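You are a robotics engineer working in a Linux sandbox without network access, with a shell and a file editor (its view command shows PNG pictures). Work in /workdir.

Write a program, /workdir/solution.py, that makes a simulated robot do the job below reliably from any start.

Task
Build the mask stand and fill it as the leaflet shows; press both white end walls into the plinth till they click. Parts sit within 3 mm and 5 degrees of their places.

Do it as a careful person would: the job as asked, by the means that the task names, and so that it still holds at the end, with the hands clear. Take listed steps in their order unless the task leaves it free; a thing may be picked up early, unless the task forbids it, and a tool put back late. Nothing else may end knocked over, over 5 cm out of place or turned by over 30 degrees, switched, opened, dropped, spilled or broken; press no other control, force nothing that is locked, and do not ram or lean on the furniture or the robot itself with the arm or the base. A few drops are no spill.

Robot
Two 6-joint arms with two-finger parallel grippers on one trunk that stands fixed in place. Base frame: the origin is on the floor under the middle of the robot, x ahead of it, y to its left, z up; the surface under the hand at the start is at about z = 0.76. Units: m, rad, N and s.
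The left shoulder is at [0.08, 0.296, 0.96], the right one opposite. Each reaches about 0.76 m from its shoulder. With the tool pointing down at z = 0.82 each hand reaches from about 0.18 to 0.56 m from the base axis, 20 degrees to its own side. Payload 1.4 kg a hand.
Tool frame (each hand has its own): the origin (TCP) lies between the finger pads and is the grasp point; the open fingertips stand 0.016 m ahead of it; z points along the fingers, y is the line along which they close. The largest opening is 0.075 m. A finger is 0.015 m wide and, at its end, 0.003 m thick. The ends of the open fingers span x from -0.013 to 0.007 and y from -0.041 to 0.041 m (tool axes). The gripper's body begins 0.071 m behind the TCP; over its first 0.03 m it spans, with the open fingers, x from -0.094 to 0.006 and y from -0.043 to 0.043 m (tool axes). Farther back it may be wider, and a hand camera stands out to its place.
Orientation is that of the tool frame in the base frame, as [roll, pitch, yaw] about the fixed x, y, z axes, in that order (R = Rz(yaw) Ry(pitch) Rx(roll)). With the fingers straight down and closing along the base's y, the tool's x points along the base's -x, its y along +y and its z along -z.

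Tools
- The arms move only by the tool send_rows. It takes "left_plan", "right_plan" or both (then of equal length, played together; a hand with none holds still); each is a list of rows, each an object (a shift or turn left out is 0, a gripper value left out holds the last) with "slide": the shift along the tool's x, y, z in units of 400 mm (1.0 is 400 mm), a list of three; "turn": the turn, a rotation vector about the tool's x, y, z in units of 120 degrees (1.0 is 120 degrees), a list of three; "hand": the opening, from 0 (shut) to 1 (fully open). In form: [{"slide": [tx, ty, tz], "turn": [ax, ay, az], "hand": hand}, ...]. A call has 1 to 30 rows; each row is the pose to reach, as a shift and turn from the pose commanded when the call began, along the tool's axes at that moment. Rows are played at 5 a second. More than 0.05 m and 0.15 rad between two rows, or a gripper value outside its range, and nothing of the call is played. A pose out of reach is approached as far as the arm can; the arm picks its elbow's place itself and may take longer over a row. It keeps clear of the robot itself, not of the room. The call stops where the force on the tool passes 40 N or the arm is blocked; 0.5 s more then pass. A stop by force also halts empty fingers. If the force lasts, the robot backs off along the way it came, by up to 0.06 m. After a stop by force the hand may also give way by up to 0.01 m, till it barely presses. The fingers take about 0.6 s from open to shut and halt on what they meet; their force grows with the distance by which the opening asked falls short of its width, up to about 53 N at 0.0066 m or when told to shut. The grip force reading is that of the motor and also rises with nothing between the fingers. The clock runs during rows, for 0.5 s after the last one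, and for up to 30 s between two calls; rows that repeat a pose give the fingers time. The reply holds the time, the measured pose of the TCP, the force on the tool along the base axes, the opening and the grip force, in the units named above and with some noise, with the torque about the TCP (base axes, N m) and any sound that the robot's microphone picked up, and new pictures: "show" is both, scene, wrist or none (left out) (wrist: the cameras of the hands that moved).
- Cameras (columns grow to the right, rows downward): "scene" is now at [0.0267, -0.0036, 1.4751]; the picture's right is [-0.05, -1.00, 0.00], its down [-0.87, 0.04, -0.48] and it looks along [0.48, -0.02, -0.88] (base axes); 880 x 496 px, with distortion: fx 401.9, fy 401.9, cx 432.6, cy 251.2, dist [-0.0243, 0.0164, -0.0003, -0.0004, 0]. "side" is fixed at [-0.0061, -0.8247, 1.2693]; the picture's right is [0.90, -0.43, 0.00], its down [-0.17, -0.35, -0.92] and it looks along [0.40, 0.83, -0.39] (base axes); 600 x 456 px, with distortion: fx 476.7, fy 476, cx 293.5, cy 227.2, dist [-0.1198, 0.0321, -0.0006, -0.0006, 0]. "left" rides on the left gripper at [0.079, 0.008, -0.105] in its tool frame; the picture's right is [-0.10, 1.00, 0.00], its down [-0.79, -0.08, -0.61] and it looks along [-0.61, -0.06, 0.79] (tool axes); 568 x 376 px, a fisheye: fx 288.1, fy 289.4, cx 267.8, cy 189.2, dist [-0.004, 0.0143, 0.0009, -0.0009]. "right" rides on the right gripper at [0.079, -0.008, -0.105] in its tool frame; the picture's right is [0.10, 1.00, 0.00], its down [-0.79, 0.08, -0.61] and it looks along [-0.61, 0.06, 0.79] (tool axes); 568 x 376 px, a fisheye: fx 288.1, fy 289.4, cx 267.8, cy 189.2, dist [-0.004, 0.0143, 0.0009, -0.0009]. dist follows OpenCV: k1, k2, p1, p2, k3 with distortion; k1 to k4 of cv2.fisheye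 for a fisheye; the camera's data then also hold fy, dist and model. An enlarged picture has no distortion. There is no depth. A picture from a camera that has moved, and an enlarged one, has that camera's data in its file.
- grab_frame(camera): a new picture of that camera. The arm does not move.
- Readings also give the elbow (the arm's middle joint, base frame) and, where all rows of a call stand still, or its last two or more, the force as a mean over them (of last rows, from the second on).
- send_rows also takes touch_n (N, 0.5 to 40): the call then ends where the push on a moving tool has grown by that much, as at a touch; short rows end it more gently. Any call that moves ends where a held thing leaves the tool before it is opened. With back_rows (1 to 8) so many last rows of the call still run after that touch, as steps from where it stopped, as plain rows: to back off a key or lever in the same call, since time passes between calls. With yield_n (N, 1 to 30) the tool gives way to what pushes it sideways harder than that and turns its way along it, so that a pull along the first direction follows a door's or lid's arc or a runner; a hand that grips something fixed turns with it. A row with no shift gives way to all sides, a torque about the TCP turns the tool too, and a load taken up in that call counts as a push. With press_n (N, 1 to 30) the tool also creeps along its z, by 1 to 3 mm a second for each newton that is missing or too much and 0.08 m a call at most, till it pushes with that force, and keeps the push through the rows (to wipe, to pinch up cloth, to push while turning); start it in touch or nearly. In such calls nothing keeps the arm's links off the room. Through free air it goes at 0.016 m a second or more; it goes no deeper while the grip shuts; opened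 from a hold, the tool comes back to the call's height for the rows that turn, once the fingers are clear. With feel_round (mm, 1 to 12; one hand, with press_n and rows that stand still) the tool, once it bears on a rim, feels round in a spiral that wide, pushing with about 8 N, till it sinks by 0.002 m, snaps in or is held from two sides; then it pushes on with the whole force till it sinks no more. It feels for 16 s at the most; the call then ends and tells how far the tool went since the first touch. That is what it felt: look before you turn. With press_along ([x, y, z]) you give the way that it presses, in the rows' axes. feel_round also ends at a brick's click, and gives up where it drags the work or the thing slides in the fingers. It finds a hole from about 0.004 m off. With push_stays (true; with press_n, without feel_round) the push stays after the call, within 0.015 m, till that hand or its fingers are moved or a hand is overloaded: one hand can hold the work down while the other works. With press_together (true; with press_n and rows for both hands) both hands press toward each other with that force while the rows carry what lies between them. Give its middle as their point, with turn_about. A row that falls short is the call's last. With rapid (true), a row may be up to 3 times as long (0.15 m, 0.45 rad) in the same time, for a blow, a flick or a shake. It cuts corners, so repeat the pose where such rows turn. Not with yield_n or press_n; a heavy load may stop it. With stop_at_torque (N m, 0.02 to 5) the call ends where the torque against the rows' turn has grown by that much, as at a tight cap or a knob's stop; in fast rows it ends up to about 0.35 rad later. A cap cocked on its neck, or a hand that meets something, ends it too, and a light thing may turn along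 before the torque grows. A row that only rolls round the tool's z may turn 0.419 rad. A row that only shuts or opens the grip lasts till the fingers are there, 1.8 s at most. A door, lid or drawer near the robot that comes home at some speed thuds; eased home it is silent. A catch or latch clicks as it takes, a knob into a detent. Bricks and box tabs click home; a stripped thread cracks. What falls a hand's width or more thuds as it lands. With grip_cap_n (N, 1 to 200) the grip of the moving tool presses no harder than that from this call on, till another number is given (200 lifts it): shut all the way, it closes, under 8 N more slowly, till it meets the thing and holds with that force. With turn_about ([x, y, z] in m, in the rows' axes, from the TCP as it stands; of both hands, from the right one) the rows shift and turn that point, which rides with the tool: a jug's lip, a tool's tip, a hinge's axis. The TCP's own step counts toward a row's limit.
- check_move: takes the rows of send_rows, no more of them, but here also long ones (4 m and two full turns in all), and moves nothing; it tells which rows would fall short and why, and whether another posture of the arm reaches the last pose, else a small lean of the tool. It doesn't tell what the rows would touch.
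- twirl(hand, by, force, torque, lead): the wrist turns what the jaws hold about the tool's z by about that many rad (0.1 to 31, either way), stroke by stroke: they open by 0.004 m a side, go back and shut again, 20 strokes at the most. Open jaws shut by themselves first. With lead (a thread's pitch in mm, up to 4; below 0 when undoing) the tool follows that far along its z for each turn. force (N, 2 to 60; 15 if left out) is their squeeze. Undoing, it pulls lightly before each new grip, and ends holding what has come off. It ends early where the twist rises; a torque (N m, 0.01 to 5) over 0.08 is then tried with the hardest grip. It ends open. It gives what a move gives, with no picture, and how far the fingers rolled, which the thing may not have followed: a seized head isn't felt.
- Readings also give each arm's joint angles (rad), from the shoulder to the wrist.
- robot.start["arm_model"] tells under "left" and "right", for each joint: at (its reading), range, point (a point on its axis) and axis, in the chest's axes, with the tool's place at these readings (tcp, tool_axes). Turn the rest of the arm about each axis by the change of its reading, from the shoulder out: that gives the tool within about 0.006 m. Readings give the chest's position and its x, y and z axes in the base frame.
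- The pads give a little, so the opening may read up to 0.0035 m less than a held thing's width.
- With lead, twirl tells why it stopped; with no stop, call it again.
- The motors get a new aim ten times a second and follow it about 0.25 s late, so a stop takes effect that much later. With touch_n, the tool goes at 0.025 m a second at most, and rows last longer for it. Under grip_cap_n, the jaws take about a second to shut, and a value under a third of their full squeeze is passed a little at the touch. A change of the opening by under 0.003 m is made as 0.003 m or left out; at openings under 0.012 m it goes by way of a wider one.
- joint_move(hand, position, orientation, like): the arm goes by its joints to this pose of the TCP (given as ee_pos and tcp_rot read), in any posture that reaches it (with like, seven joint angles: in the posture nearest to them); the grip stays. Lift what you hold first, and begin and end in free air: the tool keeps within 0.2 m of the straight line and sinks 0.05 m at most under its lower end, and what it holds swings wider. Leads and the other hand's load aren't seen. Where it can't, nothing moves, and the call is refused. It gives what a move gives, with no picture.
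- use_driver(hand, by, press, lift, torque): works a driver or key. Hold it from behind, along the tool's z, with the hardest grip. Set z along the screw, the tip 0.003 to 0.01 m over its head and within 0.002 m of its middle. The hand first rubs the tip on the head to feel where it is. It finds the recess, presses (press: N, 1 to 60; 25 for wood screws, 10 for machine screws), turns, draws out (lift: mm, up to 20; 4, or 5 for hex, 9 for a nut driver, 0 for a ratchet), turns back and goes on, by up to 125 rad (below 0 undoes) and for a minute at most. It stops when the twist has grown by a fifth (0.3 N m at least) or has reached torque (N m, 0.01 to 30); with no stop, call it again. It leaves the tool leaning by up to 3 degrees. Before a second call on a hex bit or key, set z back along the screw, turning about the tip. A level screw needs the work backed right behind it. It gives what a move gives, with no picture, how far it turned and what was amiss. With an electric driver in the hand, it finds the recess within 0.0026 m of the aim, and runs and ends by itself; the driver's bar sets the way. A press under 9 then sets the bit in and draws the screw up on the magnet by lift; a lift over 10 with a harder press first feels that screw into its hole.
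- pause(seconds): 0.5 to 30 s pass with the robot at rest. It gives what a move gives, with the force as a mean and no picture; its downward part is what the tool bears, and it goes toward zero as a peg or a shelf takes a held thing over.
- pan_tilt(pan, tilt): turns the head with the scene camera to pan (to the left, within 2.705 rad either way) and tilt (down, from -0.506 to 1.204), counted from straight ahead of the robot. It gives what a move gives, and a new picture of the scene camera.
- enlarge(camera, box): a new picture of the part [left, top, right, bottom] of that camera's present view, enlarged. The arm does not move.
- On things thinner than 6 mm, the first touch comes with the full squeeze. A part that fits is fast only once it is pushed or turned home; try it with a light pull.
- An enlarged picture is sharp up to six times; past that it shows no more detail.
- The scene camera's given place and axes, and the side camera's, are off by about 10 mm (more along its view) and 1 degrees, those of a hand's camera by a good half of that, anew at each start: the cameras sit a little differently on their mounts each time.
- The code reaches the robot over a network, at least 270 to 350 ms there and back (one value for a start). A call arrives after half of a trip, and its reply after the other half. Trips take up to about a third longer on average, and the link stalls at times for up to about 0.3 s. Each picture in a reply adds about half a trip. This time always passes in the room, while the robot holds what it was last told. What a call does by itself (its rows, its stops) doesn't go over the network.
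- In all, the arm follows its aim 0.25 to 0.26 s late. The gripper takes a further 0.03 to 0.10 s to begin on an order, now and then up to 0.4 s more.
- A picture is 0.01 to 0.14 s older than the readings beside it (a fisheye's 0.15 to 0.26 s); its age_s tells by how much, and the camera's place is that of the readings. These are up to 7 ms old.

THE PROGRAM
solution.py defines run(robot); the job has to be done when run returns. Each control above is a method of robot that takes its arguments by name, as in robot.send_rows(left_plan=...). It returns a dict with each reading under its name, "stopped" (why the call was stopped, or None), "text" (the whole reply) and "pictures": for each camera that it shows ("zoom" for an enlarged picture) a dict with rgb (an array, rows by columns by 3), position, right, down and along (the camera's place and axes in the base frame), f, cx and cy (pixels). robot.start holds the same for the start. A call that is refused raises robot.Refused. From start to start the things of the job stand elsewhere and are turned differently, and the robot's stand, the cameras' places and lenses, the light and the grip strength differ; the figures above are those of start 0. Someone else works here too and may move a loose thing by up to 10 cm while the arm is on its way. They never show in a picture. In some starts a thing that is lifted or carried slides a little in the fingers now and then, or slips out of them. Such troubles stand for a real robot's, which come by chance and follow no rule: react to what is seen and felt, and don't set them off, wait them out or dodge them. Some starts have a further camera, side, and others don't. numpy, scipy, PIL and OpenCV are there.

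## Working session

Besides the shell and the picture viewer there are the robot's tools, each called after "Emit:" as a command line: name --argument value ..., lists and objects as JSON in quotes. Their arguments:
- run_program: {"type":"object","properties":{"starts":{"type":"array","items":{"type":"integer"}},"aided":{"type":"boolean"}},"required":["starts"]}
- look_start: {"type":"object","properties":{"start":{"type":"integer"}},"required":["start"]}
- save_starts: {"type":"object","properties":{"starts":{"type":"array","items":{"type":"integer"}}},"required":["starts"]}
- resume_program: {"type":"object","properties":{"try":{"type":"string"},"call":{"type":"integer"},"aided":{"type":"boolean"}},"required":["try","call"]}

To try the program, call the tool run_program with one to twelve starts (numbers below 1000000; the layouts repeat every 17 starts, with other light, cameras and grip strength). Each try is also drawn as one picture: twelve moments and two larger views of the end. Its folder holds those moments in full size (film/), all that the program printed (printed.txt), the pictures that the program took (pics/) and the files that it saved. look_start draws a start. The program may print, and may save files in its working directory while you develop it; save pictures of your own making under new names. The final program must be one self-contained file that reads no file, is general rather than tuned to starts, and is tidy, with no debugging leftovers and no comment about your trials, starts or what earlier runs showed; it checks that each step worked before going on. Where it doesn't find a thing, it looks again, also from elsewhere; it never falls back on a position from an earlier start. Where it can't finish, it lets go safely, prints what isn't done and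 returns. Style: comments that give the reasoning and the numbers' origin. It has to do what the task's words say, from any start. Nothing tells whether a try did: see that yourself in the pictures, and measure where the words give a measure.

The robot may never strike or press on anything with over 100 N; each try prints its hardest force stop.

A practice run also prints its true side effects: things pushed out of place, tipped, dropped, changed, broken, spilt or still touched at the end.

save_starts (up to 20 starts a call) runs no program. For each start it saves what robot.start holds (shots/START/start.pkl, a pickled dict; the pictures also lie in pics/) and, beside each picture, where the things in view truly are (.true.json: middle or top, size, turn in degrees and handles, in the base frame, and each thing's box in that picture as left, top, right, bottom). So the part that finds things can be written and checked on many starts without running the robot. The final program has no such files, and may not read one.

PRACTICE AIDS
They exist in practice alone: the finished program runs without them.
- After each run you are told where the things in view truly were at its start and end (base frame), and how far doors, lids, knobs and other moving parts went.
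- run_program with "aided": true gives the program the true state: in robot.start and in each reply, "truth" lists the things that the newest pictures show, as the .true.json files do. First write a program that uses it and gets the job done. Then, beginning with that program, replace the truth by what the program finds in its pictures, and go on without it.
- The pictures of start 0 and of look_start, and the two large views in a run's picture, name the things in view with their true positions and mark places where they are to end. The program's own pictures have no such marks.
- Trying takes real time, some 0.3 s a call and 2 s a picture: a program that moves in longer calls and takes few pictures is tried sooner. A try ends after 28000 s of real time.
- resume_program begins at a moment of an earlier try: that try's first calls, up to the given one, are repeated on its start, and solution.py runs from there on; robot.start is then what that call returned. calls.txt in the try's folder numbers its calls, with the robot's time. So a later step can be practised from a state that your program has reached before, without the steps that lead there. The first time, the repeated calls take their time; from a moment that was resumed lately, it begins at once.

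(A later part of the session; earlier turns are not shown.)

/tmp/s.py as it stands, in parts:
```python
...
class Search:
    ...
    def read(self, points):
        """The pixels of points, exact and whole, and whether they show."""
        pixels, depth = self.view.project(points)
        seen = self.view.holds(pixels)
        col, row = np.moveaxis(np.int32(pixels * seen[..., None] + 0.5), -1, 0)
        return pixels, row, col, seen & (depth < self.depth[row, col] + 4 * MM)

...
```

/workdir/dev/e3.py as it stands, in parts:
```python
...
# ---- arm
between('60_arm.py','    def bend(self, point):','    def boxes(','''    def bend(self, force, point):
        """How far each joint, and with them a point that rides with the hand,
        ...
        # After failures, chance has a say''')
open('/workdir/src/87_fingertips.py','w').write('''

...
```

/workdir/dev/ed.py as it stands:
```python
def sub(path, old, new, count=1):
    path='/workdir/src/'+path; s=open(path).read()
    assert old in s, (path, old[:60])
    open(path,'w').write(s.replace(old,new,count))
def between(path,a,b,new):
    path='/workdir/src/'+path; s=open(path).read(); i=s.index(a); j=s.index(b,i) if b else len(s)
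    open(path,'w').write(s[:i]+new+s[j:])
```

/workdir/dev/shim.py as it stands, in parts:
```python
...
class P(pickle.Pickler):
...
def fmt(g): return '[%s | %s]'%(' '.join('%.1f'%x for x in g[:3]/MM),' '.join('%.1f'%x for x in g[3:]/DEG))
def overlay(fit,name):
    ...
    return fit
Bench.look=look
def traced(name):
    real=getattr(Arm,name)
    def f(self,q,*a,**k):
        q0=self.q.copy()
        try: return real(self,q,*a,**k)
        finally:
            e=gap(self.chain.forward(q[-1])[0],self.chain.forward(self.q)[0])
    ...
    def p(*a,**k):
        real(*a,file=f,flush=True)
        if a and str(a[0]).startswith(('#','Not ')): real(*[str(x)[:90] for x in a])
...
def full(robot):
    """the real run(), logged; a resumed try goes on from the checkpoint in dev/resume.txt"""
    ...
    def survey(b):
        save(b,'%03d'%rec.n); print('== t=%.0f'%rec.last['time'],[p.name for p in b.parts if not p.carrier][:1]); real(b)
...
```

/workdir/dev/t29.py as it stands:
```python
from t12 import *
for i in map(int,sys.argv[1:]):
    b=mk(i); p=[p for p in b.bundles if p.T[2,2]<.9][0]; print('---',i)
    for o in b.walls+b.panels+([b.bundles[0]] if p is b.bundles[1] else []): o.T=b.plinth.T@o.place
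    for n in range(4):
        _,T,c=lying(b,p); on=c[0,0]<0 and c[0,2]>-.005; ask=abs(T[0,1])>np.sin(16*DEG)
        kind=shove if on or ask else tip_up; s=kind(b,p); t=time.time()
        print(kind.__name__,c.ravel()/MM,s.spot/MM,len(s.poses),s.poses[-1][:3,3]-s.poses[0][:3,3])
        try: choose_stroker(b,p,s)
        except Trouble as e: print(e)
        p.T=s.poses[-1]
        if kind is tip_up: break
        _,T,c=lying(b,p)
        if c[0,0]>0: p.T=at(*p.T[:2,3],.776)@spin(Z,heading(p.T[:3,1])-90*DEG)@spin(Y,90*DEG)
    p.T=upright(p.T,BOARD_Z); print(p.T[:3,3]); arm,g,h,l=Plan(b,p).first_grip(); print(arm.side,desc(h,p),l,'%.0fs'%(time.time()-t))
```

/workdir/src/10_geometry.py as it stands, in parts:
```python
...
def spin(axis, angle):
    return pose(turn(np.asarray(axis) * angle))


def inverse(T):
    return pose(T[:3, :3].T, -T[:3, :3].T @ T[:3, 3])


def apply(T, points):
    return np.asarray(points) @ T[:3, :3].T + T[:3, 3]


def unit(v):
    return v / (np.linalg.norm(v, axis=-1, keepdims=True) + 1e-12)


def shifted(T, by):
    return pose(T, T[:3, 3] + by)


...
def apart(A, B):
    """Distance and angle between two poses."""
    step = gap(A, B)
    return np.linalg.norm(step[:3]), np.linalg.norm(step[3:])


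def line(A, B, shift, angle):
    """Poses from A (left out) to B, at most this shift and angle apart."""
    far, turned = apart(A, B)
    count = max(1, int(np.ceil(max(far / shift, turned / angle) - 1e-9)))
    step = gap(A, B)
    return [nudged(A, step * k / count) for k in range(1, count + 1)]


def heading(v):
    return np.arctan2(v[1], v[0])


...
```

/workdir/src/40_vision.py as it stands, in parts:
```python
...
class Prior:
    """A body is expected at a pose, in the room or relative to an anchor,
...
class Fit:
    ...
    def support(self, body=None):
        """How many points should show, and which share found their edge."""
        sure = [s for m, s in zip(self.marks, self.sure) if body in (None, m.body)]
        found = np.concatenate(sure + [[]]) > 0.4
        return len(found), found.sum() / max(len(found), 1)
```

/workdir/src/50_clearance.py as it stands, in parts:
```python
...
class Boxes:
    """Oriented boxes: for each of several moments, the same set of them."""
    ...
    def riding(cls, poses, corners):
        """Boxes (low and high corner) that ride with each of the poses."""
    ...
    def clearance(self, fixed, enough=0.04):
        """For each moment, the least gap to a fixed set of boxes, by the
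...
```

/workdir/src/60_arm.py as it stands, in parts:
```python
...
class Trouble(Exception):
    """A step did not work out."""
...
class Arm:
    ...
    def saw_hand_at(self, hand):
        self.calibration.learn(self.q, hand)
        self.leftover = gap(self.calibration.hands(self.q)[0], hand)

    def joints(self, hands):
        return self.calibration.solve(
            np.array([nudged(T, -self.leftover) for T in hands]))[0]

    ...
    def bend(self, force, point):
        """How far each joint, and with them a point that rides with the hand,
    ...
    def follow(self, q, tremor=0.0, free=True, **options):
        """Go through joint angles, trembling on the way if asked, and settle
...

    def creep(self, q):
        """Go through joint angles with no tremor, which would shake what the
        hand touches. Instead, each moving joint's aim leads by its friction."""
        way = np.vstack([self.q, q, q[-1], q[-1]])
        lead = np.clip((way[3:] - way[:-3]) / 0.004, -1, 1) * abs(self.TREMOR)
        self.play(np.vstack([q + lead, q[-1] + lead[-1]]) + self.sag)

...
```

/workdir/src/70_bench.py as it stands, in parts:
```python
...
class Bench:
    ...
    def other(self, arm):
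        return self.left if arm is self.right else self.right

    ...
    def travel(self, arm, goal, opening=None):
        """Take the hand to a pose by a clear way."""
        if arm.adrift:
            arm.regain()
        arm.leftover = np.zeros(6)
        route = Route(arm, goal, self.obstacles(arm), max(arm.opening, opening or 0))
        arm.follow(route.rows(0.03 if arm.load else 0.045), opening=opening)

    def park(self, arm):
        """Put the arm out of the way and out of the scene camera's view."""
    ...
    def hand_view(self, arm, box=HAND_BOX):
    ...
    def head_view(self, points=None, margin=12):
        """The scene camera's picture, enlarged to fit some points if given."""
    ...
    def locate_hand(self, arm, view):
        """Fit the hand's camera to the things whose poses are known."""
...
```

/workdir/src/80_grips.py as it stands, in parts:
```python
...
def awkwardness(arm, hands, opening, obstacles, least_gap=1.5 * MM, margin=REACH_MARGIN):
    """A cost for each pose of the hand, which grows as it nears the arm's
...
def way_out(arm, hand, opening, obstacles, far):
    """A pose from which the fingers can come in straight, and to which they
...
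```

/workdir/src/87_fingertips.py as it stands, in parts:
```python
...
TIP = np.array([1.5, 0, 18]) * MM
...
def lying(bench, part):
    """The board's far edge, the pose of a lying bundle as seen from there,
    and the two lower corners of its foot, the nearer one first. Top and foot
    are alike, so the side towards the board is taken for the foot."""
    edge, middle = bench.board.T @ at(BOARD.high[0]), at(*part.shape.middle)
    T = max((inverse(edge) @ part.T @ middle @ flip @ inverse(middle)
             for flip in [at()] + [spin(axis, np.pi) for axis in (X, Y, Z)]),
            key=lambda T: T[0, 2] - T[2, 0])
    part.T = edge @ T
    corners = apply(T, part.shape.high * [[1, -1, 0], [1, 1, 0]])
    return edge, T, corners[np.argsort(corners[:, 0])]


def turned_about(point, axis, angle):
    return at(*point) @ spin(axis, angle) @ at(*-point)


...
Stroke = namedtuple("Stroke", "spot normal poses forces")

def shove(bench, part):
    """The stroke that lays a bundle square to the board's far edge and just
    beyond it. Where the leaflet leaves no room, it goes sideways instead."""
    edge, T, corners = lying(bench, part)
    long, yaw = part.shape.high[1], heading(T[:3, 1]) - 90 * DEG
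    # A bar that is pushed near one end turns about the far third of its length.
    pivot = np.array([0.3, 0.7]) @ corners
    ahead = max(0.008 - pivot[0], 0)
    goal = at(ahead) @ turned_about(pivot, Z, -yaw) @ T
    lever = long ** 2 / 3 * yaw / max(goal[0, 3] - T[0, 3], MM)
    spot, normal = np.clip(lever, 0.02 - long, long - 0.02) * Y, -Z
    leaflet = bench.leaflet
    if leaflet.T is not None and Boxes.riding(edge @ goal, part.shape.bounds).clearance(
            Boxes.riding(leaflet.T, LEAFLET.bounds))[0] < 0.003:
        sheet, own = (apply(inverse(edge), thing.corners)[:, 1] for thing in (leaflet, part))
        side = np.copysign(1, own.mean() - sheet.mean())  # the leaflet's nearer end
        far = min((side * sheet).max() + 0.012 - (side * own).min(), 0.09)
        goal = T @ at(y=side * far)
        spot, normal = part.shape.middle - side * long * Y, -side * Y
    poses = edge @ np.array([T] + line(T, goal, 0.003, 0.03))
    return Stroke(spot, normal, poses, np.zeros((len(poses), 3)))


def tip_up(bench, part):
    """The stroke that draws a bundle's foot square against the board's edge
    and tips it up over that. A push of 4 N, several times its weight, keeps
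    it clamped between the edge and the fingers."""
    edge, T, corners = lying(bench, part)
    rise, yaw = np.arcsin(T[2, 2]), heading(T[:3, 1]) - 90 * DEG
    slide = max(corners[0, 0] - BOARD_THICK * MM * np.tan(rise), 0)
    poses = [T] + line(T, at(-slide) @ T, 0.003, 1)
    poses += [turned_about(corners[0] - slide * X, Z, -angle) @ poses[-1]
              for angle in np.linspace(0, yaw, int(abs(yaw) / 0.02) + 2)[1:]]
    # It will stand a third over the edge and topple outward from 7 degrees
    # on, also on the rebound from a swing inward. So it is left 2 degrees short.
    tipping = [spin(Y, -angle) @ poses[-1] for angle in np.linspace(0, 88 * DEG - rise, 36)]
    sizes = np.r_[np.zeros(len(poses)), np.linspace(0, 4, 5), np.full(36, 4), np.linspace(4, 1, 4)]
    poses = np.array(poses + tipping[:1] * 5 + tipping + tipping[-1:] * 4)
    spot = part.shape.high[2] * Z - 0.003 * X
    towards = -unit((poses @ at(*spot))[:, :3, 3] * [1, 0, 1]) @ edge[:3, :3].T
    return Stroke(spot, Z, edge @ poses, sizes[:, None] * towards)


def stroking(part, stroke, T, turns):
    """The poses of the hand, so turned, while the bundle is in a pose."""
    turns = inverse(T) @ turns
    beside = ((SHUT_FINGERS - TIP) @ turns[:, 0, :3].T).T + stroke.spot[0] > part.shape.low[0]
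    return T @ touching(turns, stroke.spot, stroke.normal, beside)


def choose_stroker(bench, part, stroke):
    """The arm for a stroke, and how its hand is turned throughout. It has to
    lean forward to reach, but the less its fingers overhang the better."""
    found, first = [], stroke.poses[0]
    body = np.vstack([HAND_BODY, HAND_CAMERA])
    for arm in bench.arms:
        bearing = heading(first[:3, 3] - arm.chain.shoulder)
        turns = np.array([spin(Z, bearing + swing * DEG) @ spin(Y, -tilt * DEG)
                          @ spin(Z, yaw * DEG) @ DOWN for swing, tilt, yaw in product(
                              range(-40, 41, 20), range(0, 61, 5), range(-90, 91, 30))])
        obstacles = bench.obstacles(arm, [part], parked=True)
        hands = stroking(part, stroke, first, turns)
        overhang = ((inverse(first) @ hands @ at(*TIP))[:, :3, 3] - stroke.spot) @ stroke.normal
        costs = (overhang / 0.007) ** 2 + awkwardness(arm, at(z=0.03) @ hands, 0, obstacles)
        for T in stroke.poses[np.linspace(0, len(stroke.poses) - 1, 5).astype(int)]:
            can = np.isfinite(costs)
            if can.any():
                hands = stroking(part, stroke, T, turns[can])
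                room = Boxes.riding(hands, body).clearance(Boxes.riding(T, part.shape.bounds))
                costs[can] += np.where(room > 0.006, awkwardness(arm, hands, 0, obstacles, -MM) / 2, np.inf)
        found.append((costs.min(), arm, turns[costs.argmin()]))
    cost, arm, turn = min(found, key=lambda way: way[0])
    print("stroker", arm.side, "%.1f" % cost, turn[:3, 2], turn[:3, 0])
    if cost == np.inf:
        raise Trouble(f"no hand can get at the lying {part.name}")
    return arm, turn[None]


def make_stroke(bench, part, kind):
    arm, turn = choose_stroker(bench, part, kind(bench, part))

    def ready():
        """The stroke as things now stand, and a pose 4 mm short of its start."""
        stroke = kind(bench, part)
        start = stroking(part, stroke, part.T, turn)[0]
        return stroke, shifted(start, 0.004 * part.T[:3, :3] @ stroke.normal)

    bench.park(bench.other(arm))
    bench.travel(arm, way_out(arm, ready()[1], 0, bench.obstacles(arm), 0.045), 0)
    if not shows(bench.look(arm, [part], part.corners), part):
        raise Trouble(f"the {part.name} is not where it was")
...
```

View /workdir/v/a.png

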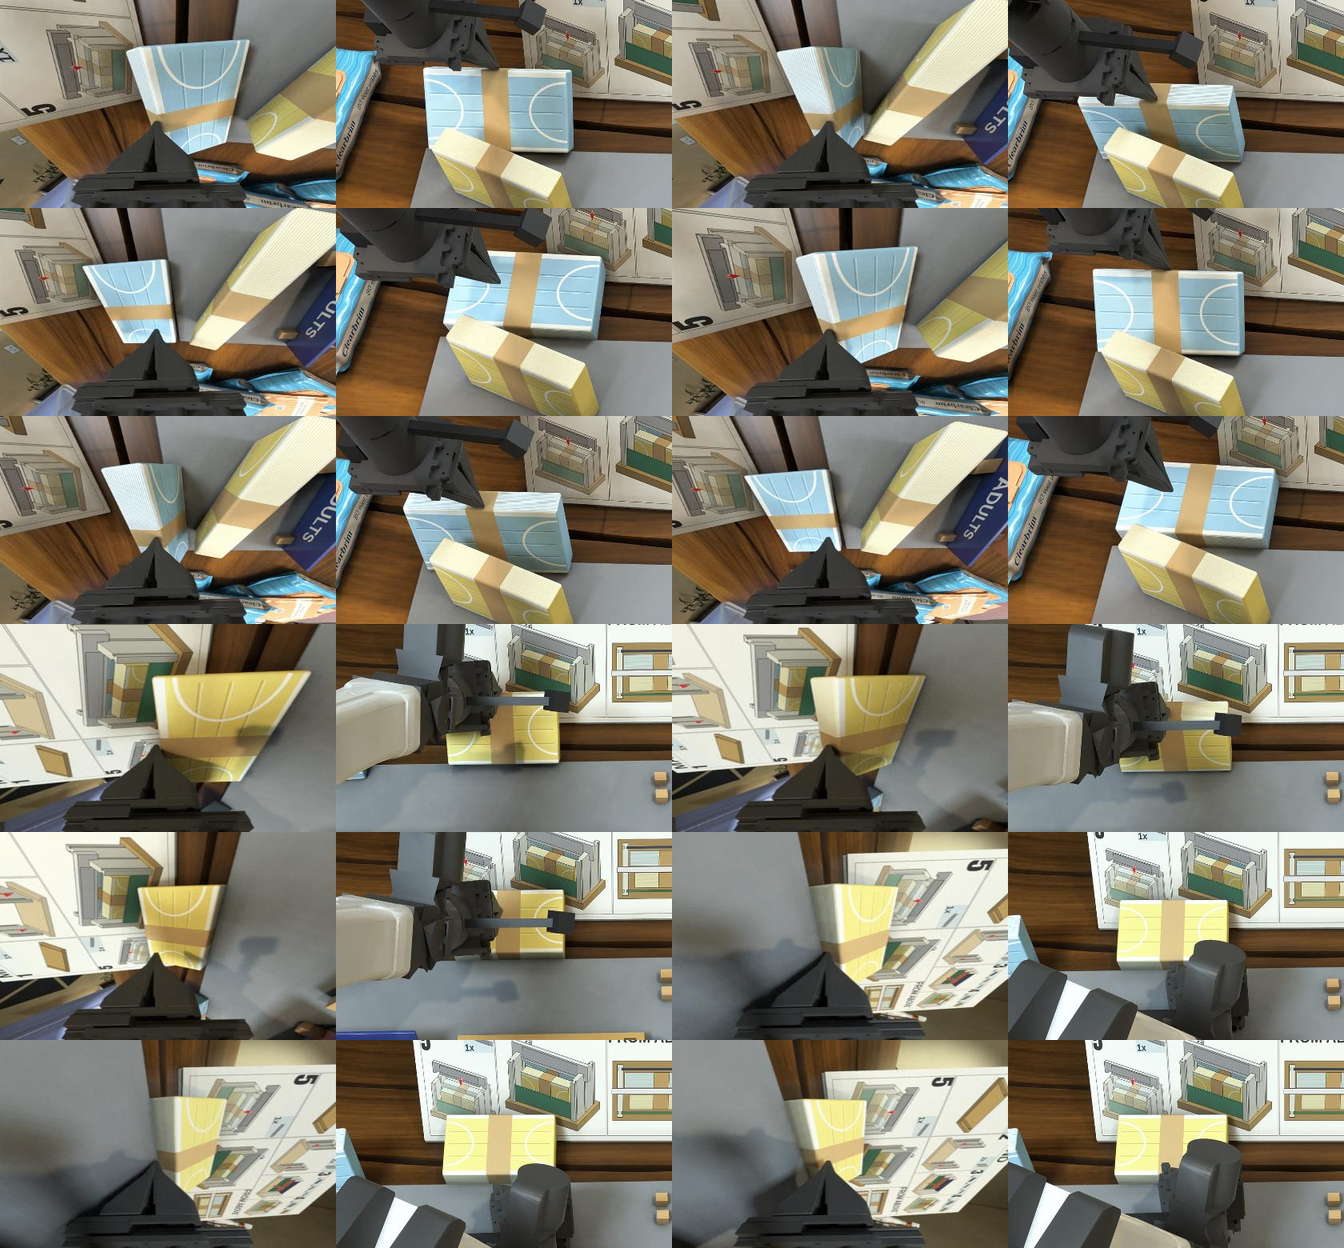

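```bash
cd /workdir; sed -n '/^class Prior/,$p' src/40_vision.py; sed -n '/^class Body/,/^class View/p' src/40_vision.py src/30_shapes.py | head -50
```

```text
class Prior:
    """A body is expected at a pose, in the room or relative to an anchor,
    give or take so many millimetres and degrees along the pose's own axes,
    with the turns taken about one of its points."""

    def __init__(self, body, T, mm, deg, anchor=None, about=(0, 0, 0)):
        self.body, self.T, self.anchor, self.about = body, T, anchor, at(*about)
        self.spread = np.r_[np.ones(3) * mm * MM, np.ones(3) * deg * DEG]

    def rows(self, free):
        wanted = (self.T if self.anchor is None else self.anchor.T @ self.T) @ self.about
        scale = np.kron(np.eye(2), wanted[:3, :3].T) / self.spread[:, None]
        J = np.zeros((6, 6 * len(free)))
        for body, sign in ((self.body, 1), (self.anchor, -1)):
            if body in free:
                k = 6 * free.index(body)
                lever = np.eye(6)
                lever[:3, 3:] = np.cross(wanted[:3, 3] - body.T[:3, 3], np.eye(3))
                J[:, k:k + 6] += sign * scale @ lever
        return J, scale @ gap(wanted, self.body.T @ self.about)


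EDGE_NOISE = 1.0  # pixels; neighbouring points err alike, so it is generous
STRAY = 0.25      # an edge this weak and right on the spot counts for half


def match(offsets, strengths, moved, blur):
    """For each point, where its edge lies and how sure that is."""
    near = strengths * np.exp(-0.5 * ((offsets - moved[..., None]) / blur) ** 2)
    total = near.sum(-1) + 1e-9
    return (near * offsets).sum(-1) / total, total / (total + STRAY)


def fit_once(marks, free, priors, reach, tries, rng):
    """One linearised fit. Edges are matched softly, first widely and then
    narrowly, from several guesses at once; the best match is taken."""
    J = np.vstack([m.jacobian(free) for m in marks])
    P, miss = (np.concatenate(a) for a in zip(*(p.rows(free) for p in priors)))
    held, pull = P.T @ P, -P.T @ miss
    loose = np.linalg.inv(held)
    if reach is None:
        wander = np.sqrt(np.sum(J @ loose * J, 1))
        reach = int(np.clip(2.5 * np.percentile(wander, 80), 4, 60))
    offsets, strengths = (np.vstack(a) for a in
                          zip(*(m.edges(reach) for m in marks)))
    steps = rng.multivariate_normal(loose @ pull, loose, tries,
                                    method="cholesky")
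    steps[0] = 0
    first = reach / (3 if tries == 1 else 5)
    for blur in np.geomspace(max(first, 1.2), 0.8, 10):
        aim, sure = match(offsets, strengths, steps @ J.T, blur)
        weight = sure / max(EDGE_NOISE, blur) ** 2
        H = (J.T * weight[:, None]) @ J + held
        steps = np.linalg.solve(H, ((weight * aim) @ J + pull)[..., None])[..., 0]
    sure = match(offsets, strengths, steps @ J.T, 1.0)[1]
    cost = np.sum((steps @ P.T + miss) ** 2, 1)
    best = np.argmax(sure.sum(1) - 1.5 * cost)
    set_poses(free, [nudged(body.T, step)
                     for body, step in zip(free, steps[best].reshape(-1, 6))])
    return np.split(sure[best], np.cumsum([len(m) for m in marks])[:-1]), H[best]


class Fit:
    """Moves the free bodies till the edges of the seen ones match the views.
    All of the solids can hide edges."""

    def __init__(self, views, seen, solids, free, priors, tries=24):
        rng = np.random.default_rng(0)
        self.marks, self.sure, self.free, self.H = [], [], free, None
        rounds = [(None, tries), (6, 1), (3, 1)] if tries else [(4, 1), (3, 1)]
        for reach, count in rounds:
            placed = [(b.shape, b.T) for b in solids]
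            marks = [Marks(v, b, placed) for v in views for b in seen
                     if b.mover(free) or v.camera in free]
            self.marks = [m for m in marks if len(m)]
            if not self.marks:
                self.sure = []
                return
            self.sure, self.H = fit_once(self.marks, free, priors, reach,
                                         count, rng)

    def support(self, body=None):
        """How many points should show, and which share found their edge."""
        sure = [s for m, s in zip(self.marks, self.sure) if body in (None, m.body)]
        found = np.concatenate(sure + [[]]) > 0.4
        return len(found), found.sum() / max(len(found), 1)
class Body:
    """A thing or a camera with a pose T in the room. It may ride on another."""

    def __init__(self, name, shape=None, T=None):
        self.name, self.shape = name, shape
        self.carrier, self.local = None, T

    @property
    def T(self):
        if self.carrier is None or self.local is None:
            return self.local
        return None if self.carrier.T is None else self.carrier.T @ self.local

    @T.setter
    def T(self, T):
        alone = self.carrier is None or T is None
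        self.local = T if alone else inverse(self.carrier.T) @ T

    def ride_on(self, carrier):
        T, self.carrier = self.T, carrier
        self.T = T

    def mover(self, free):
        """The free body that this one moves with, if any."""
        return self if self in free else self.carrier if self.carrier in free else None


def set_poses(bodies, poses):
    """Carriers first, so that their riders end up where they are told."""
    for body, T in sorted(zip(bodies, poses), key=lambda pair: bool(pair[0].carrier)):
        body.T = T


def camera_pose(picture):
    axes = np.stack([picture[k] for k in ("right", "down", "along")], 1)
    return pose(Rotation.from_matrix(axes).as_matrix(), picture["position"])


class View:
```

```bash
cd /workdir/dev; python3 - <<'E'
from ed import *
F='87_fingertips.py'
sub(F,'key=lambda T: T[0, 2] - T[2, 0])','key=lambda T: T[0, 2] - T[2, 0] + T[0, 0] + T[2, 2])')
between(F,'def tip_up(','def stroking(','''def tip_up(bench, part):
    """The stroke that draws a bundle's foot square against the board's edge
    and tips it over that, to 75 degrees at first."""
    edge, T, corners = lying(bench, part)
    rise, yaw = np.arcsin(T[2, 2]), heading(T[:3, 1]) - 90 * DEG
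    slide = max(corners[0, 0] - BOARD_THICK * MM * np.tan(rise), 0)
    poses = [T] + line(T, at(-slide) @ T, 0.003, 1)
    poses += [turned_about(corners[0] - slide * X, Z, -angle) @ poses[-1]
              for angle in np.linspace(0, yaw, int(abs(yaw) / 0.02) + 2)[1:]]
    tipping = [spin(Y, -angle) @ poses[-1] for angle in np.linspace(0, 75 * DEG - rise, 30)]
    sizes = CLAMP * np.r_[np.zeros(len(poses)), np.linspace(0, 1, 5), np.ones(30)]
    poses = np.array(poses + tipping[:1] * 5 + tipping)
    spot = part.shape.high[2] * Z - 0.003 * X
    towards = -unit((poses @ at(*spot))[:, :3, 3] * [1, 0, 1]) @ edge[:3, :3].T
    return Stroke(spot, Z, edge @ poses, sizes[:, None] * towards)


def next_stroke(bench, part):
    _, T, corners = lying(bench, part)
    print("lying", corners.ravel() / MM, T[:3, 2])
    on_board = corners[0, 0] < 0 and corners[0, 2] > -BOARD_THICK * MM / 2
    return shove if on_board or abs(T[0, 1]) > np.sin(16 * DEG) else tip_up


''')
sub(F,'''

def shove(''','''CLAMP = 4  # N, several times its weight, keeps a bundle between edge and fingers


def shove(''')
between(F,'def choose_stroker(',None,'''def choose_stroker(bench, part, stroke):
    """The arm for a stroke, and how its hand is turned throughout. It has to
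    lean forward to reach, but the less its fingers overhang the better. They
    may brush the leaflet, which is light enough to give way."""
    found, first = [], stroke.poses[0]
    body = np.vstack([HAND_BODY, HAND_CAMERA])
    for arm in bench.arms:
        bearing = heading(first[:3, 3] - arm.chain.shoulder)
        turns = np.array([spin(Z, bearing + swing * DEG) @ spin(Y, -tilt * DEG)
                          @ spin(Z, yaw * DEG) @ DOWN for swing, tilt, yaw in product(
                              range(-40, 41, 20), range(0, 61, 5), range(-90, 91, 30))])
        obstacles = bench.obstacles(arm, [part], parked=True)
        firm = bench.obstacles(arm, [part, bench.leaflet], parked=True)
        hands = stroking(part, stroke, first, turns)
        overhang = ((inverse(first) @ hands @ at(*TIP))[:, :3, 3] - stroke.spot) @ stroke.normal
        costs = (overhang / 0.007) ** 2 + awkwardness(arm, at(z=0.03) @ hands, 0, obstacles)
        for T in stroke.poses[np.linspace(0, len(stroke.poses) - 1, 5).astype(int)]:
            can = np.isfinite(costs)
            if can.any():
                hands = stroking(part, stroke, T, turns[can])
                room = Boxes.riding(hands, body).clearance(Boxes.riding(T, part.shape.bounds))
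                costs[can] += np.where(room > 0.006, (
                    awkwardness(arm, hands, 0, firm, -MM, 0.02)
                    + awkwardness(arm, hands, 0, obstacles, -0.012, 0.02)) / 4, np.inf)
        found.append((costs.min(), arm, turns[costs.argmin()]))
    cost, arm, turn = min(found, key=lambda way: way[0])
    print("stroker", arm.side, "%.1f" % cost, turn[:3, 2], turn[:3, 0])
    if cost == np.inf:
        raise Trouble(f"no hand can get at the lying {part.name}")
    return arm, turn[None]


def size_up(bench, arm, part, mm, deg):
    """Fit a bundle that may be so far off its pose, in two cameras' views."""
    guess, part.T = part.T, None
    views = [bench.hand_view(arm), bench.head_view(apply(guess, part.shape.points), 30)]
    if bench.locate_hand(arm, views[0]):
        arm.saw_hand_at(arm.camera.T @ inverse(arm.mount))
    part.T = guess
    for share, tries in ((1, 300), (0.4, 60)):
        fit = Fit(views, [part], bench.things, [part],
                  [Prior(part, part.T, share * np.array(mm), share * np.array(deg))], tries)
    print("sized", "%d %.2f" % fit.support())
    return shows(fit, part)


def set_upright(bench, arm, part, aim):
    """Go on tipping by sight, from the joints' present aim. The bundle will
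    stand a third over the edge. It falls back from 7 degrees outward, and also
    on the rebound from 2 degrees inward; so it is left 2 degrees short."""
    for _ in range(5):
        if not size_up(bench, arm, part, (4, 3, 3), (1, 8, 1.5)):
            return
        edge, T, corners = lying(bench, part)
        short = np.arctan2(T[0, 2], T[2, 2]) - 2 * DEG
        tip = apply(inverse(edge) @ arm.hand, TIP)
        print("short", round(short / DEG, 1), corners.ravel() / MM, apply(inverse(T), tip) / MM)
        if not 1.3 * DEG < abs(short) < 45 * DEG:
            return
        turns = [spin(Y, -angle) for angle in np.linspace(0, short, int(abs(short) / 0.03) + 3)]
        q = arm.joints([shifted(arm.hand, edge[:3, :3] @ (apply(R, tip) - tip)) for R in turns])
        arm.creep(aim + q - q[0], aim)
        aim, part.T = aim + q[-1] - q[0], edge @ turns[-1] @ T


def make_stroke(bench, part):
    kind = next_stroke(bench, part)
    arm, turn = choose_stroker(bench, part, kind(bench, part))

    def ready():
        """The stroke as things now stand, and a pose 4 mm short of its start."""
        stroke = kind(bench, part)
        start = stroking(part, stroke, part.T, turn)[0]
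        return stroke, shifted(start, 0.004 * part.T[:3, :3] @ stroke.normal)

    bench.park(bench.other(arm))
    bench.travel(arm, way_out(arm, ready()[1], 0, bench.obstacles(arm), 0.045), 0)
    # From the head alone, a bundle on the board's edge looks like one beyond it.
    if not size_up(bench, arm, part, 7, 3):
        raise Trouble(f"the {part.name} is not where it was")
    if next_stroke(bench, part) is not kind:
        return
    stroke, start = ready()
    for allowed in (1.5, 2, 3):
        arm.follow(arm.joints(line(arm.hand, start, 0.005, 0.02)))
        print("start", gap(start, arm.hand)[:3] / MM)
        if apart(arm.hand, start)[0] < allowed * MM:
            break
    hands = np.vstack([stroking(part, stroke, T, turn) for T in stroke.poses])
    q = arm.joints(hands) + arm.bend(stroke.forces, apply(arm.hand, TIP))[0]
    arm.creep(q)
    print("end", gap(hands[-1], arm.hand)[:3] / MM)
    part.T = stroke.poses[-1]
    if kind is tip_up:
        set_upright(bench, arm, part, q[-1])
    clear = shifted(arm.hand, 0.01 * part.T[:3, :3] @ stroke.normal)
    arm.creep(arm.joints([arm.hand] * 2 + line(arm.hand, clear, 0.001, 1)))
    arm.creep(arm.joints(line(clear, way_out(arm, clear, 0, bench.obstacles(arm), 0.035), 0.005, 1)))
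    part.T = None
    survey(bench)


def stand_up(bench, part):
    """A bundle that lies flat is too big for the fingers. It is stood up
    against the 10 mm step at the board's far edge."""
    for _ in range(8):
        if part.T is None:
            raise Trouble(f"the {part.name} is not to be seen")
        if part.T[2, 2] > 0.7:
            return
        make_stroke(bench, part)
    raise Trouble(f"the {part.name} does not stand up")
''')
sub('60_arm.py','''    def creep(self, q):
        """Go through joint angles with no tremor, which would shake what the
        hand touches. Instead, each moving joint's aim leads by its friction."""
        way = np.vstack([self.q, q, q[-1], q[-1]])''','''    def creep(self, q, start=None):
        """Go through joint angles with no tremor, which would shake what the
        hand touches. Instead, each moving joint's aim leads by its friction.
        A hand that is pushing starts from its aim, not from where it is."""
        way = np.vstack([self.q if start is None else start, q, q[-1], q[-1]])''')
E
cat > stand.py <<'E'
import sys; sys.path.insert(0,'/workdir/dev')
import shim; from shim import *
def run(robot):
    real=lib.get_ready
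    def gr(b):
        real(b); p=[p for p in b.bundles if p.T is None or p.T[2,2]<.7][0]
        survey(b); stand_up(b,p); print('# stood',fmt(gap(b.board.T@at(.155),p.T))); raise Trouble('x')
    lib.get_ready=gr; lib.print=lambda *a:None if str(a[0]).startswith('Not done') else print(*a)
    full(robot)
E
python3 - <<'E'
s=open('/workdir/dev/shim.py').read()
s=s.replace("Bench.look=look\n","""Bench.look=look
_shows=lib.shows
def shows(fit,thing,*a):
    if sys._getframe(1).f_code.co_name=='size_up': overlay(fit,'u%03d'%sys._getframe(1).f_locals['bench'].robot.controls.n)
    return _shows(fit,thing,*a)
lib.shows=shows
""")
open('/workdir/dev/shim.py','w').write(s)
s=open('/workdir/dev/t29.py').read()
s=s.replace("kind=shove if on or ask else tip_up","kind=next_stroke(b,p)")
open('/workdir/dev/t29.py','w').write(s)
E
cp stand.py ../solution.py; python3 t29.py 15 12
```

```text
--- 15
lying [  4.06 -25.   -11.67   4.06 125.   -11.67] [0.93 0.   0.36]
tip_up [  4.06 -25.   -11.67   4.06 125.   -11.67] [-3.  0. 85.] 38 [-0.  0. -0.]
stroker left 5.3 [ 0.74 -0.21 -0.64] [-0.28 -0.96 -0.  ]
[0.67 0.13 0.77]
plan yellow bundle 8.6
left y0 d22 sl-60 -24 8s
--- 12
lying [  2.03 -33.31 -10.32   4.65 116.66 -10.32] [ 0.98 -0.02  0.19]
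tip_up [  2.03 -33.31 -10.32   4.65 116.66 -10.32] [-3.  0. 85.] 38 [-0.01 -0.   -0.  ]
stroker left 4.0 [ 0.42 -0.49 -0.77] [ 0.4   0.86 -0.32]
[0.56 0.02 0.77]
plan yellow bundle 2.6
left y15 d4 sl-50 0 1s
```

Emit:
run_program --starts '[29,30,32,49]'

```text
start 29: the program ran to its end; ended at 476 s after 155 calls; force stops 0; side effects: none; picture: runs/037_start29/film.png
truly, at the start (base frame, m): green panel middle [0.3, 0.218, 0.794], turned -90.0 degrees; orange panel middle [0.355, 0.218, 0.8], turned -90.0 degrees; blue panel middle [0.41, 0.218, 0.806], turned -90.0 degrees; yellow mask bundle middle [0.612, 0.022, 0.784], turned -91.0 degrees; blue mask bundle middle [0.499, 0.218, 0.817], turned -111.0 degrees; header rail middle [0.607, -0.22, 0.766], turned 85.0 degrees; grooved end wall middle [0.355, -0.21, 0.836], turned -90.0 degrees; grooved end wall middle [0.355, -0.295, 0.836], turned -90.0 degrees; mask stand plinth middle [0.375, -0.03, 0.782], turned -90.0 degrees; grey parts board middle [0.415, -0.02, 0.773], turned -90.0 degrees; wet wipe pack middle [0.334, 0.488, 0.785], turned -40.0 degrees; travel wipe sachet middle [0.353, 0.538, 0.815], turned -78.0 degrees; wet wipe pack middle [0.502, 0.509, 0.836], turned -7.0 degrees; wet wipe pack middle [0.414, 0.559, 0.785], turned -37.0 degrees; wet wipe pack middle [0.608, 0.462, 0.785], turned -4.0 degrees; wet wipe pack middle [0.592, 0.565, 0.876], turned -88.0 degrees
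truly, at the end (base frame, m): green panel middle [0.298, 0.217, 0.794], turned -90.0 degrees; orange panel middle [0.353, 0.217, 0.8], turned -90.0 degrees; blue panel middle [0.408, 0.218, 0.806], turned -90.0 degrees; yellow mask bundle middle [0.565, 0.028, 0.813], turned -90.0 degrees; blue mask bundle middle [0.497, 0.218, 0.817], turned -111.0 degrees; header rail middle [0.607, -0.22, 0.766], turned 85.0 degrees; grooved end wall middle [0.354, -0.21, 0.836], turned -90.0 degrees; grooved end wall middle [0.354, -0.295, 0.836], turned -90.0 degrees; travel wipe sachet middle [0.353, 0.538, 0.815], turned -78.0 degrees; wet wipe pack middle [0.334, 0.488, 0.785], turned -40.0 degrees; wet wipe pack middle [0.414, 0.559, 0.785], turned -37.0 degrees; wet wipe pack middle [0.502, 0.509, 0.836], turned -7.0 degrees; travel wipe sachet middle [0.283, 0.666, 0.766], turned -126.0 degrees; travel wipe sachet middle [0.303, 0.697, 0.778], turned -114.0 degrees; wet wipe pack middle [0.497, 0.648, 0.834], turned -165.0 degrees; wet wipe pack middle [0.464, 0.656, 0.785], turned -33.0 degrees
truly, parts that move: kitchen scale tare button slides from 0 (shut) to 2 (open) mm: -0 at the start, -0 to -0 on the way, -0 at the end
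Not finished: the yellow bundle does not stand up.
# end t=476 real=526 calls=155

start 30: the program ran to its end; ended at 282 s after 91 calls; force stops 0; side effects: none; picture: runs/037_start30/film.png
truly, at the start (base frame, m): green panel middle [0.25, 0.267, 0.794], turned -90.0 degrees; orange panel middle [0.305, 0.267, 0.8], turned -90.0 degrees; blue panel middle [0.36, 0.267, 0.806], turned -90.0 degrees; yellow mask bundle middle [0.447, 0.244, 0.813], turned 69.0 degrees; blue mask bundle middle [0.57, 0.271, 0.79], turned 87.0 degrees; header rail middle [0.413, -0.248, 0.793], turned 92.0 degrees; grooved end wall middle [0.305, -0.16, 0.836], turned -90.0 degrees; grooved end wall middle [0.305, -0.245, 0.836], turned -90.0 degrees; mask stand plinth middle [0.325, 0.02, 0.782], turned -90.0 degrees; grey parts board middle [0.365, 0.03, 0.773], turned -90.0 degrees; wet wipe pack middle [0.284, 0.538, 0.785], turned -40.0 degrees; travel wipe sachet middle [0.303, 0.588, 0.815], turned -78.0 degrees; wet wipe pack middle [0.452, 0.559, 0.836], turned -7.0 degrees; wet wipe pack middle [0.364, 0.609, 0.785], turned -37.0 degrees; wet wipe pack middle [0.558, 0.512, 0.785], turned -4.0 degrees; wet wipe pack middle [0.542, 0.615, 0.876], turned -88.0 degrees
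truly, at the end (base frame, m): green panel middle [0.25, 0.267, 0.794], turned -90.0 degrees; orange panel middle [0.305, 0.267, 0.8], turned -90.0 degrees; blue panel middle [0.36, 0.267, 0.806], turned -90.0 degrees; yellow mask bundle middle [0.447, 0.244, 0.813], turned 69.0 degrees; blue mask bundle middle [0.515, 0.272, 0.817], turned 90.0 degrees; header rail middle [0.413, -0.248, 0.793], turned 92.0 degrees; grooved end wall middle [0.305, -0.16, 0.836], turned -90.0 degrees; grooved end wall middle [0.305, -0.245, 0.836], turned -90.0 degrees; travel wipe sachet middle [0.303, 0.588, 0.815], turned -78.0 degrees; wet wipe pack middle [0.284, 0.538, 0.785], turned -40.0 degrees; wet wipe pack middle [0.452, 0.559, 0.836], turned -7.0 degrees; wet wipe pack middle [0.364, 0.609, 0.785], turned -37.0 degrees; wet wipe pack middle [0.542, 0.615, 0.876], turned -88.0 degrees; wet wipe pack middle [0.447, 0.698, 0.834], turned -165.0 degrees; kitchen scale tare button middle [0.504, -0.505, 0.779], slid to -0.0 (shut 0.0, open 0.002); wet wipe pack middle [0.414, 0.706, 0.785], turned -33.0 degrees
truly, parts that move: kitchen scale tare button slides from 0 (shut) to 2 (open) mm: -0 at the start, -0 to -0 on the way, -0 at the end
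# stood [-7.7 242.3 0.0 | -0.0 0.2 -0.2]
Not finished: x.
# end t=282 real=305 calls=91

start 32: the program ran to its end; ended at 158 s after 44 calls; force stops 0; side effects: none; picture: runs/037_start32/film.png
truly, at the start (base frame, m): green panel middle [0.4, 0.317, 0.794], turned -90.0 degrees; orange panel middle [0.455, 0.317, 0.8], turned -90.0 degrees; blue panel middle [0.51, 0.318, 0.806], turned -90.0 degrees; yellow mask bundle middle [0.708, 0.13, 0.789], turned -90.0 degrees; blue mask bundle middle [0.654, 0.405, 0.817], turned -85.0 degrees; header rail middle [0.535, -0.258, 0.793], turned -14.0 degrees; grooved end wall middle [0.455, -0.11, 0.836], turned -90.0 degrees; grooved end wall middle [0.455, -0.195, 0.836], turned -90.0 degrees; mask stand plinth middle [0.475, 0.07, 0.782], turned -90.0 degrees; grey parts board middle [0.515, 0.08, 0.773], turned -90.0 degrees; kitchen scale tare button middle [0.654, -0.455, 0.779], slid to -0.0 (shut 0.0, open 0.002); wet wipe pack middle [0.434, 0.588, 0.785], turned -40.0 degrees; packing card middle [0.6, -0.61, 0.76], turned -86.0 degrees; travel wipe sachet middle [0.453, 0.638, 0.815], turned -78.0 degrees
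truly, at the end (base frame, m): green panel middle [0.4, 0.317, 0.794], turned -90.0 degrees; orange panel middle [0.455, 0.317, 0.8], turned -90.0 degrees; blue panel middle [0.51, 0.317, 0.806], turned -90.0 degrees; yellow mask bundle middle [0.667, 0.13, 0.813], turned -90.0 degrees; blue mask bundle middle [0.654, 0.405, 0.817], turned -85.0 degrees; header rail middle [0.535, -0.258, 0.793], turned -14.0 degrees; grooved end wall middle [0.455, -0.11, 0.836], turned -90.0 degrees; grooved end wall middle [0.455, -0.195, 0.836], turned -90.0 degrees; wet wipe pack middle [0.434, 0.588, 0.785], turned -40.0 degrees; travel wipe sachet middle [0.453, 0.638, 0.815], turned -78.0 degrees; wet wipe pack middle [0.514, 0.659, 0.785], turned -37.0 degrees; wet wipe pack middle [0.602, 0.609, 0.836], turned -7.0 degrees; travel wipe sachet middle [0.383, 0.766, 0.766], turned -126.0 degrees; travel wipe sachet middle [0.403, 0.797, 0.778], turned -114.0 degrees; packing card middle [0.6, -0.61, 0.76], turned -86.0 degrees
truly, parts that move: kitchen scale tare button slides from 0 (shut) to 2 (open) mm: -0 at the start, -0 to -0 on the way, -0 at the end
# stood [-3.2 49.8 -0.0 | -0.1 0.3 -0.9]
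Not finished: x.
# end t=157 real=179 calls=44

start 49: the program ran to its end; ended at 100 s after 24 calls; force stops 0; side effects: none; picture: runs/037_start49/film.png
truly, at the start (base frame, m): green panel middle [0.4, 0.317, 0.794], turned -90.0 degrees; orange panel middle [0.455, 0.317, 0.8], turned -90.0 degrees; blue panel middle [0.51, 0.317, 0.806], turned -90.0 degrees; yellow mask bundle middle [0.708, 0.13, 0.789], turned -90.0 degrees; blue mask bundle middle [0.654, 0.405, 0.817], turned -85.0 degrees; header rail middle [0.535, -0.258, 0.793], turned -14.0 degrees; grooved end wall middle [0.455, -0.11, 0.836], turned -90.0 degrees; grooved end wall middle [0.455, -0.195, 0.836], turned -90.0 degrees; mask stand plinth middle [0.475, 0.07, 0.782], turned -90.0 degrees; grey parts board middle [0.515, 0.08, 0.773], turned -90.0 degrees; wet wipe pack middle [0.434, 0.588, 0.785], turned -40.0 degrees; travel wipe sachet middle [0.453, 0.638, 0.815], turned -78.0 degrees
truly, at the end (base frame, m): green panel middle [0.4, 0.317, 0.794], turned -90.0 degrees; orange panel middle [0.455, 0.317, 0.8], turned -90.0 degrees; blue panel middle [0.51, 0.317, 0.806], turned -90.0 degrees; yellow mask bundle middle [0.708, 0.13, 0.789], turned -90.0 degrees; blue mask bundle middle [0.654, 0.405, 0.817], turned -85.0 degrees; header rail middle [0.535, -0.258, 0.793], turned -14.0 degrees; grooved end wall middle [0.455, -0.11, 0.836], turned -90.0 degrees; grooved end wall middle [0.455, -0.195, 0.836], turned -90.0 degrees; wet wipe pack middle [0.434, 0.588, 0.785], turned -40.0 degrees; travel wipe sachet middle [0.453, 0.638, 0.815], turned -78.0 degrees; wet wipe pack middle [0.514, 0.659, 0.785], turned -37.0 degrees; wet wipe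 pack middle [0.602, 0.609, 0.836], turned -7.0 degrees; travel wipe sachet middle [0.383, 0.766, 0.766], turned -126.0 degrees; travel wipe sachet middle [0.403, 0.797, 0.778], turned -114.0 degrees; packing card middle [0.6, -0.61, 0.76], turned -86.0 degrees
Not finished: the yellow bundle is not where it was.
# end t=100 real=116 calls=24
```

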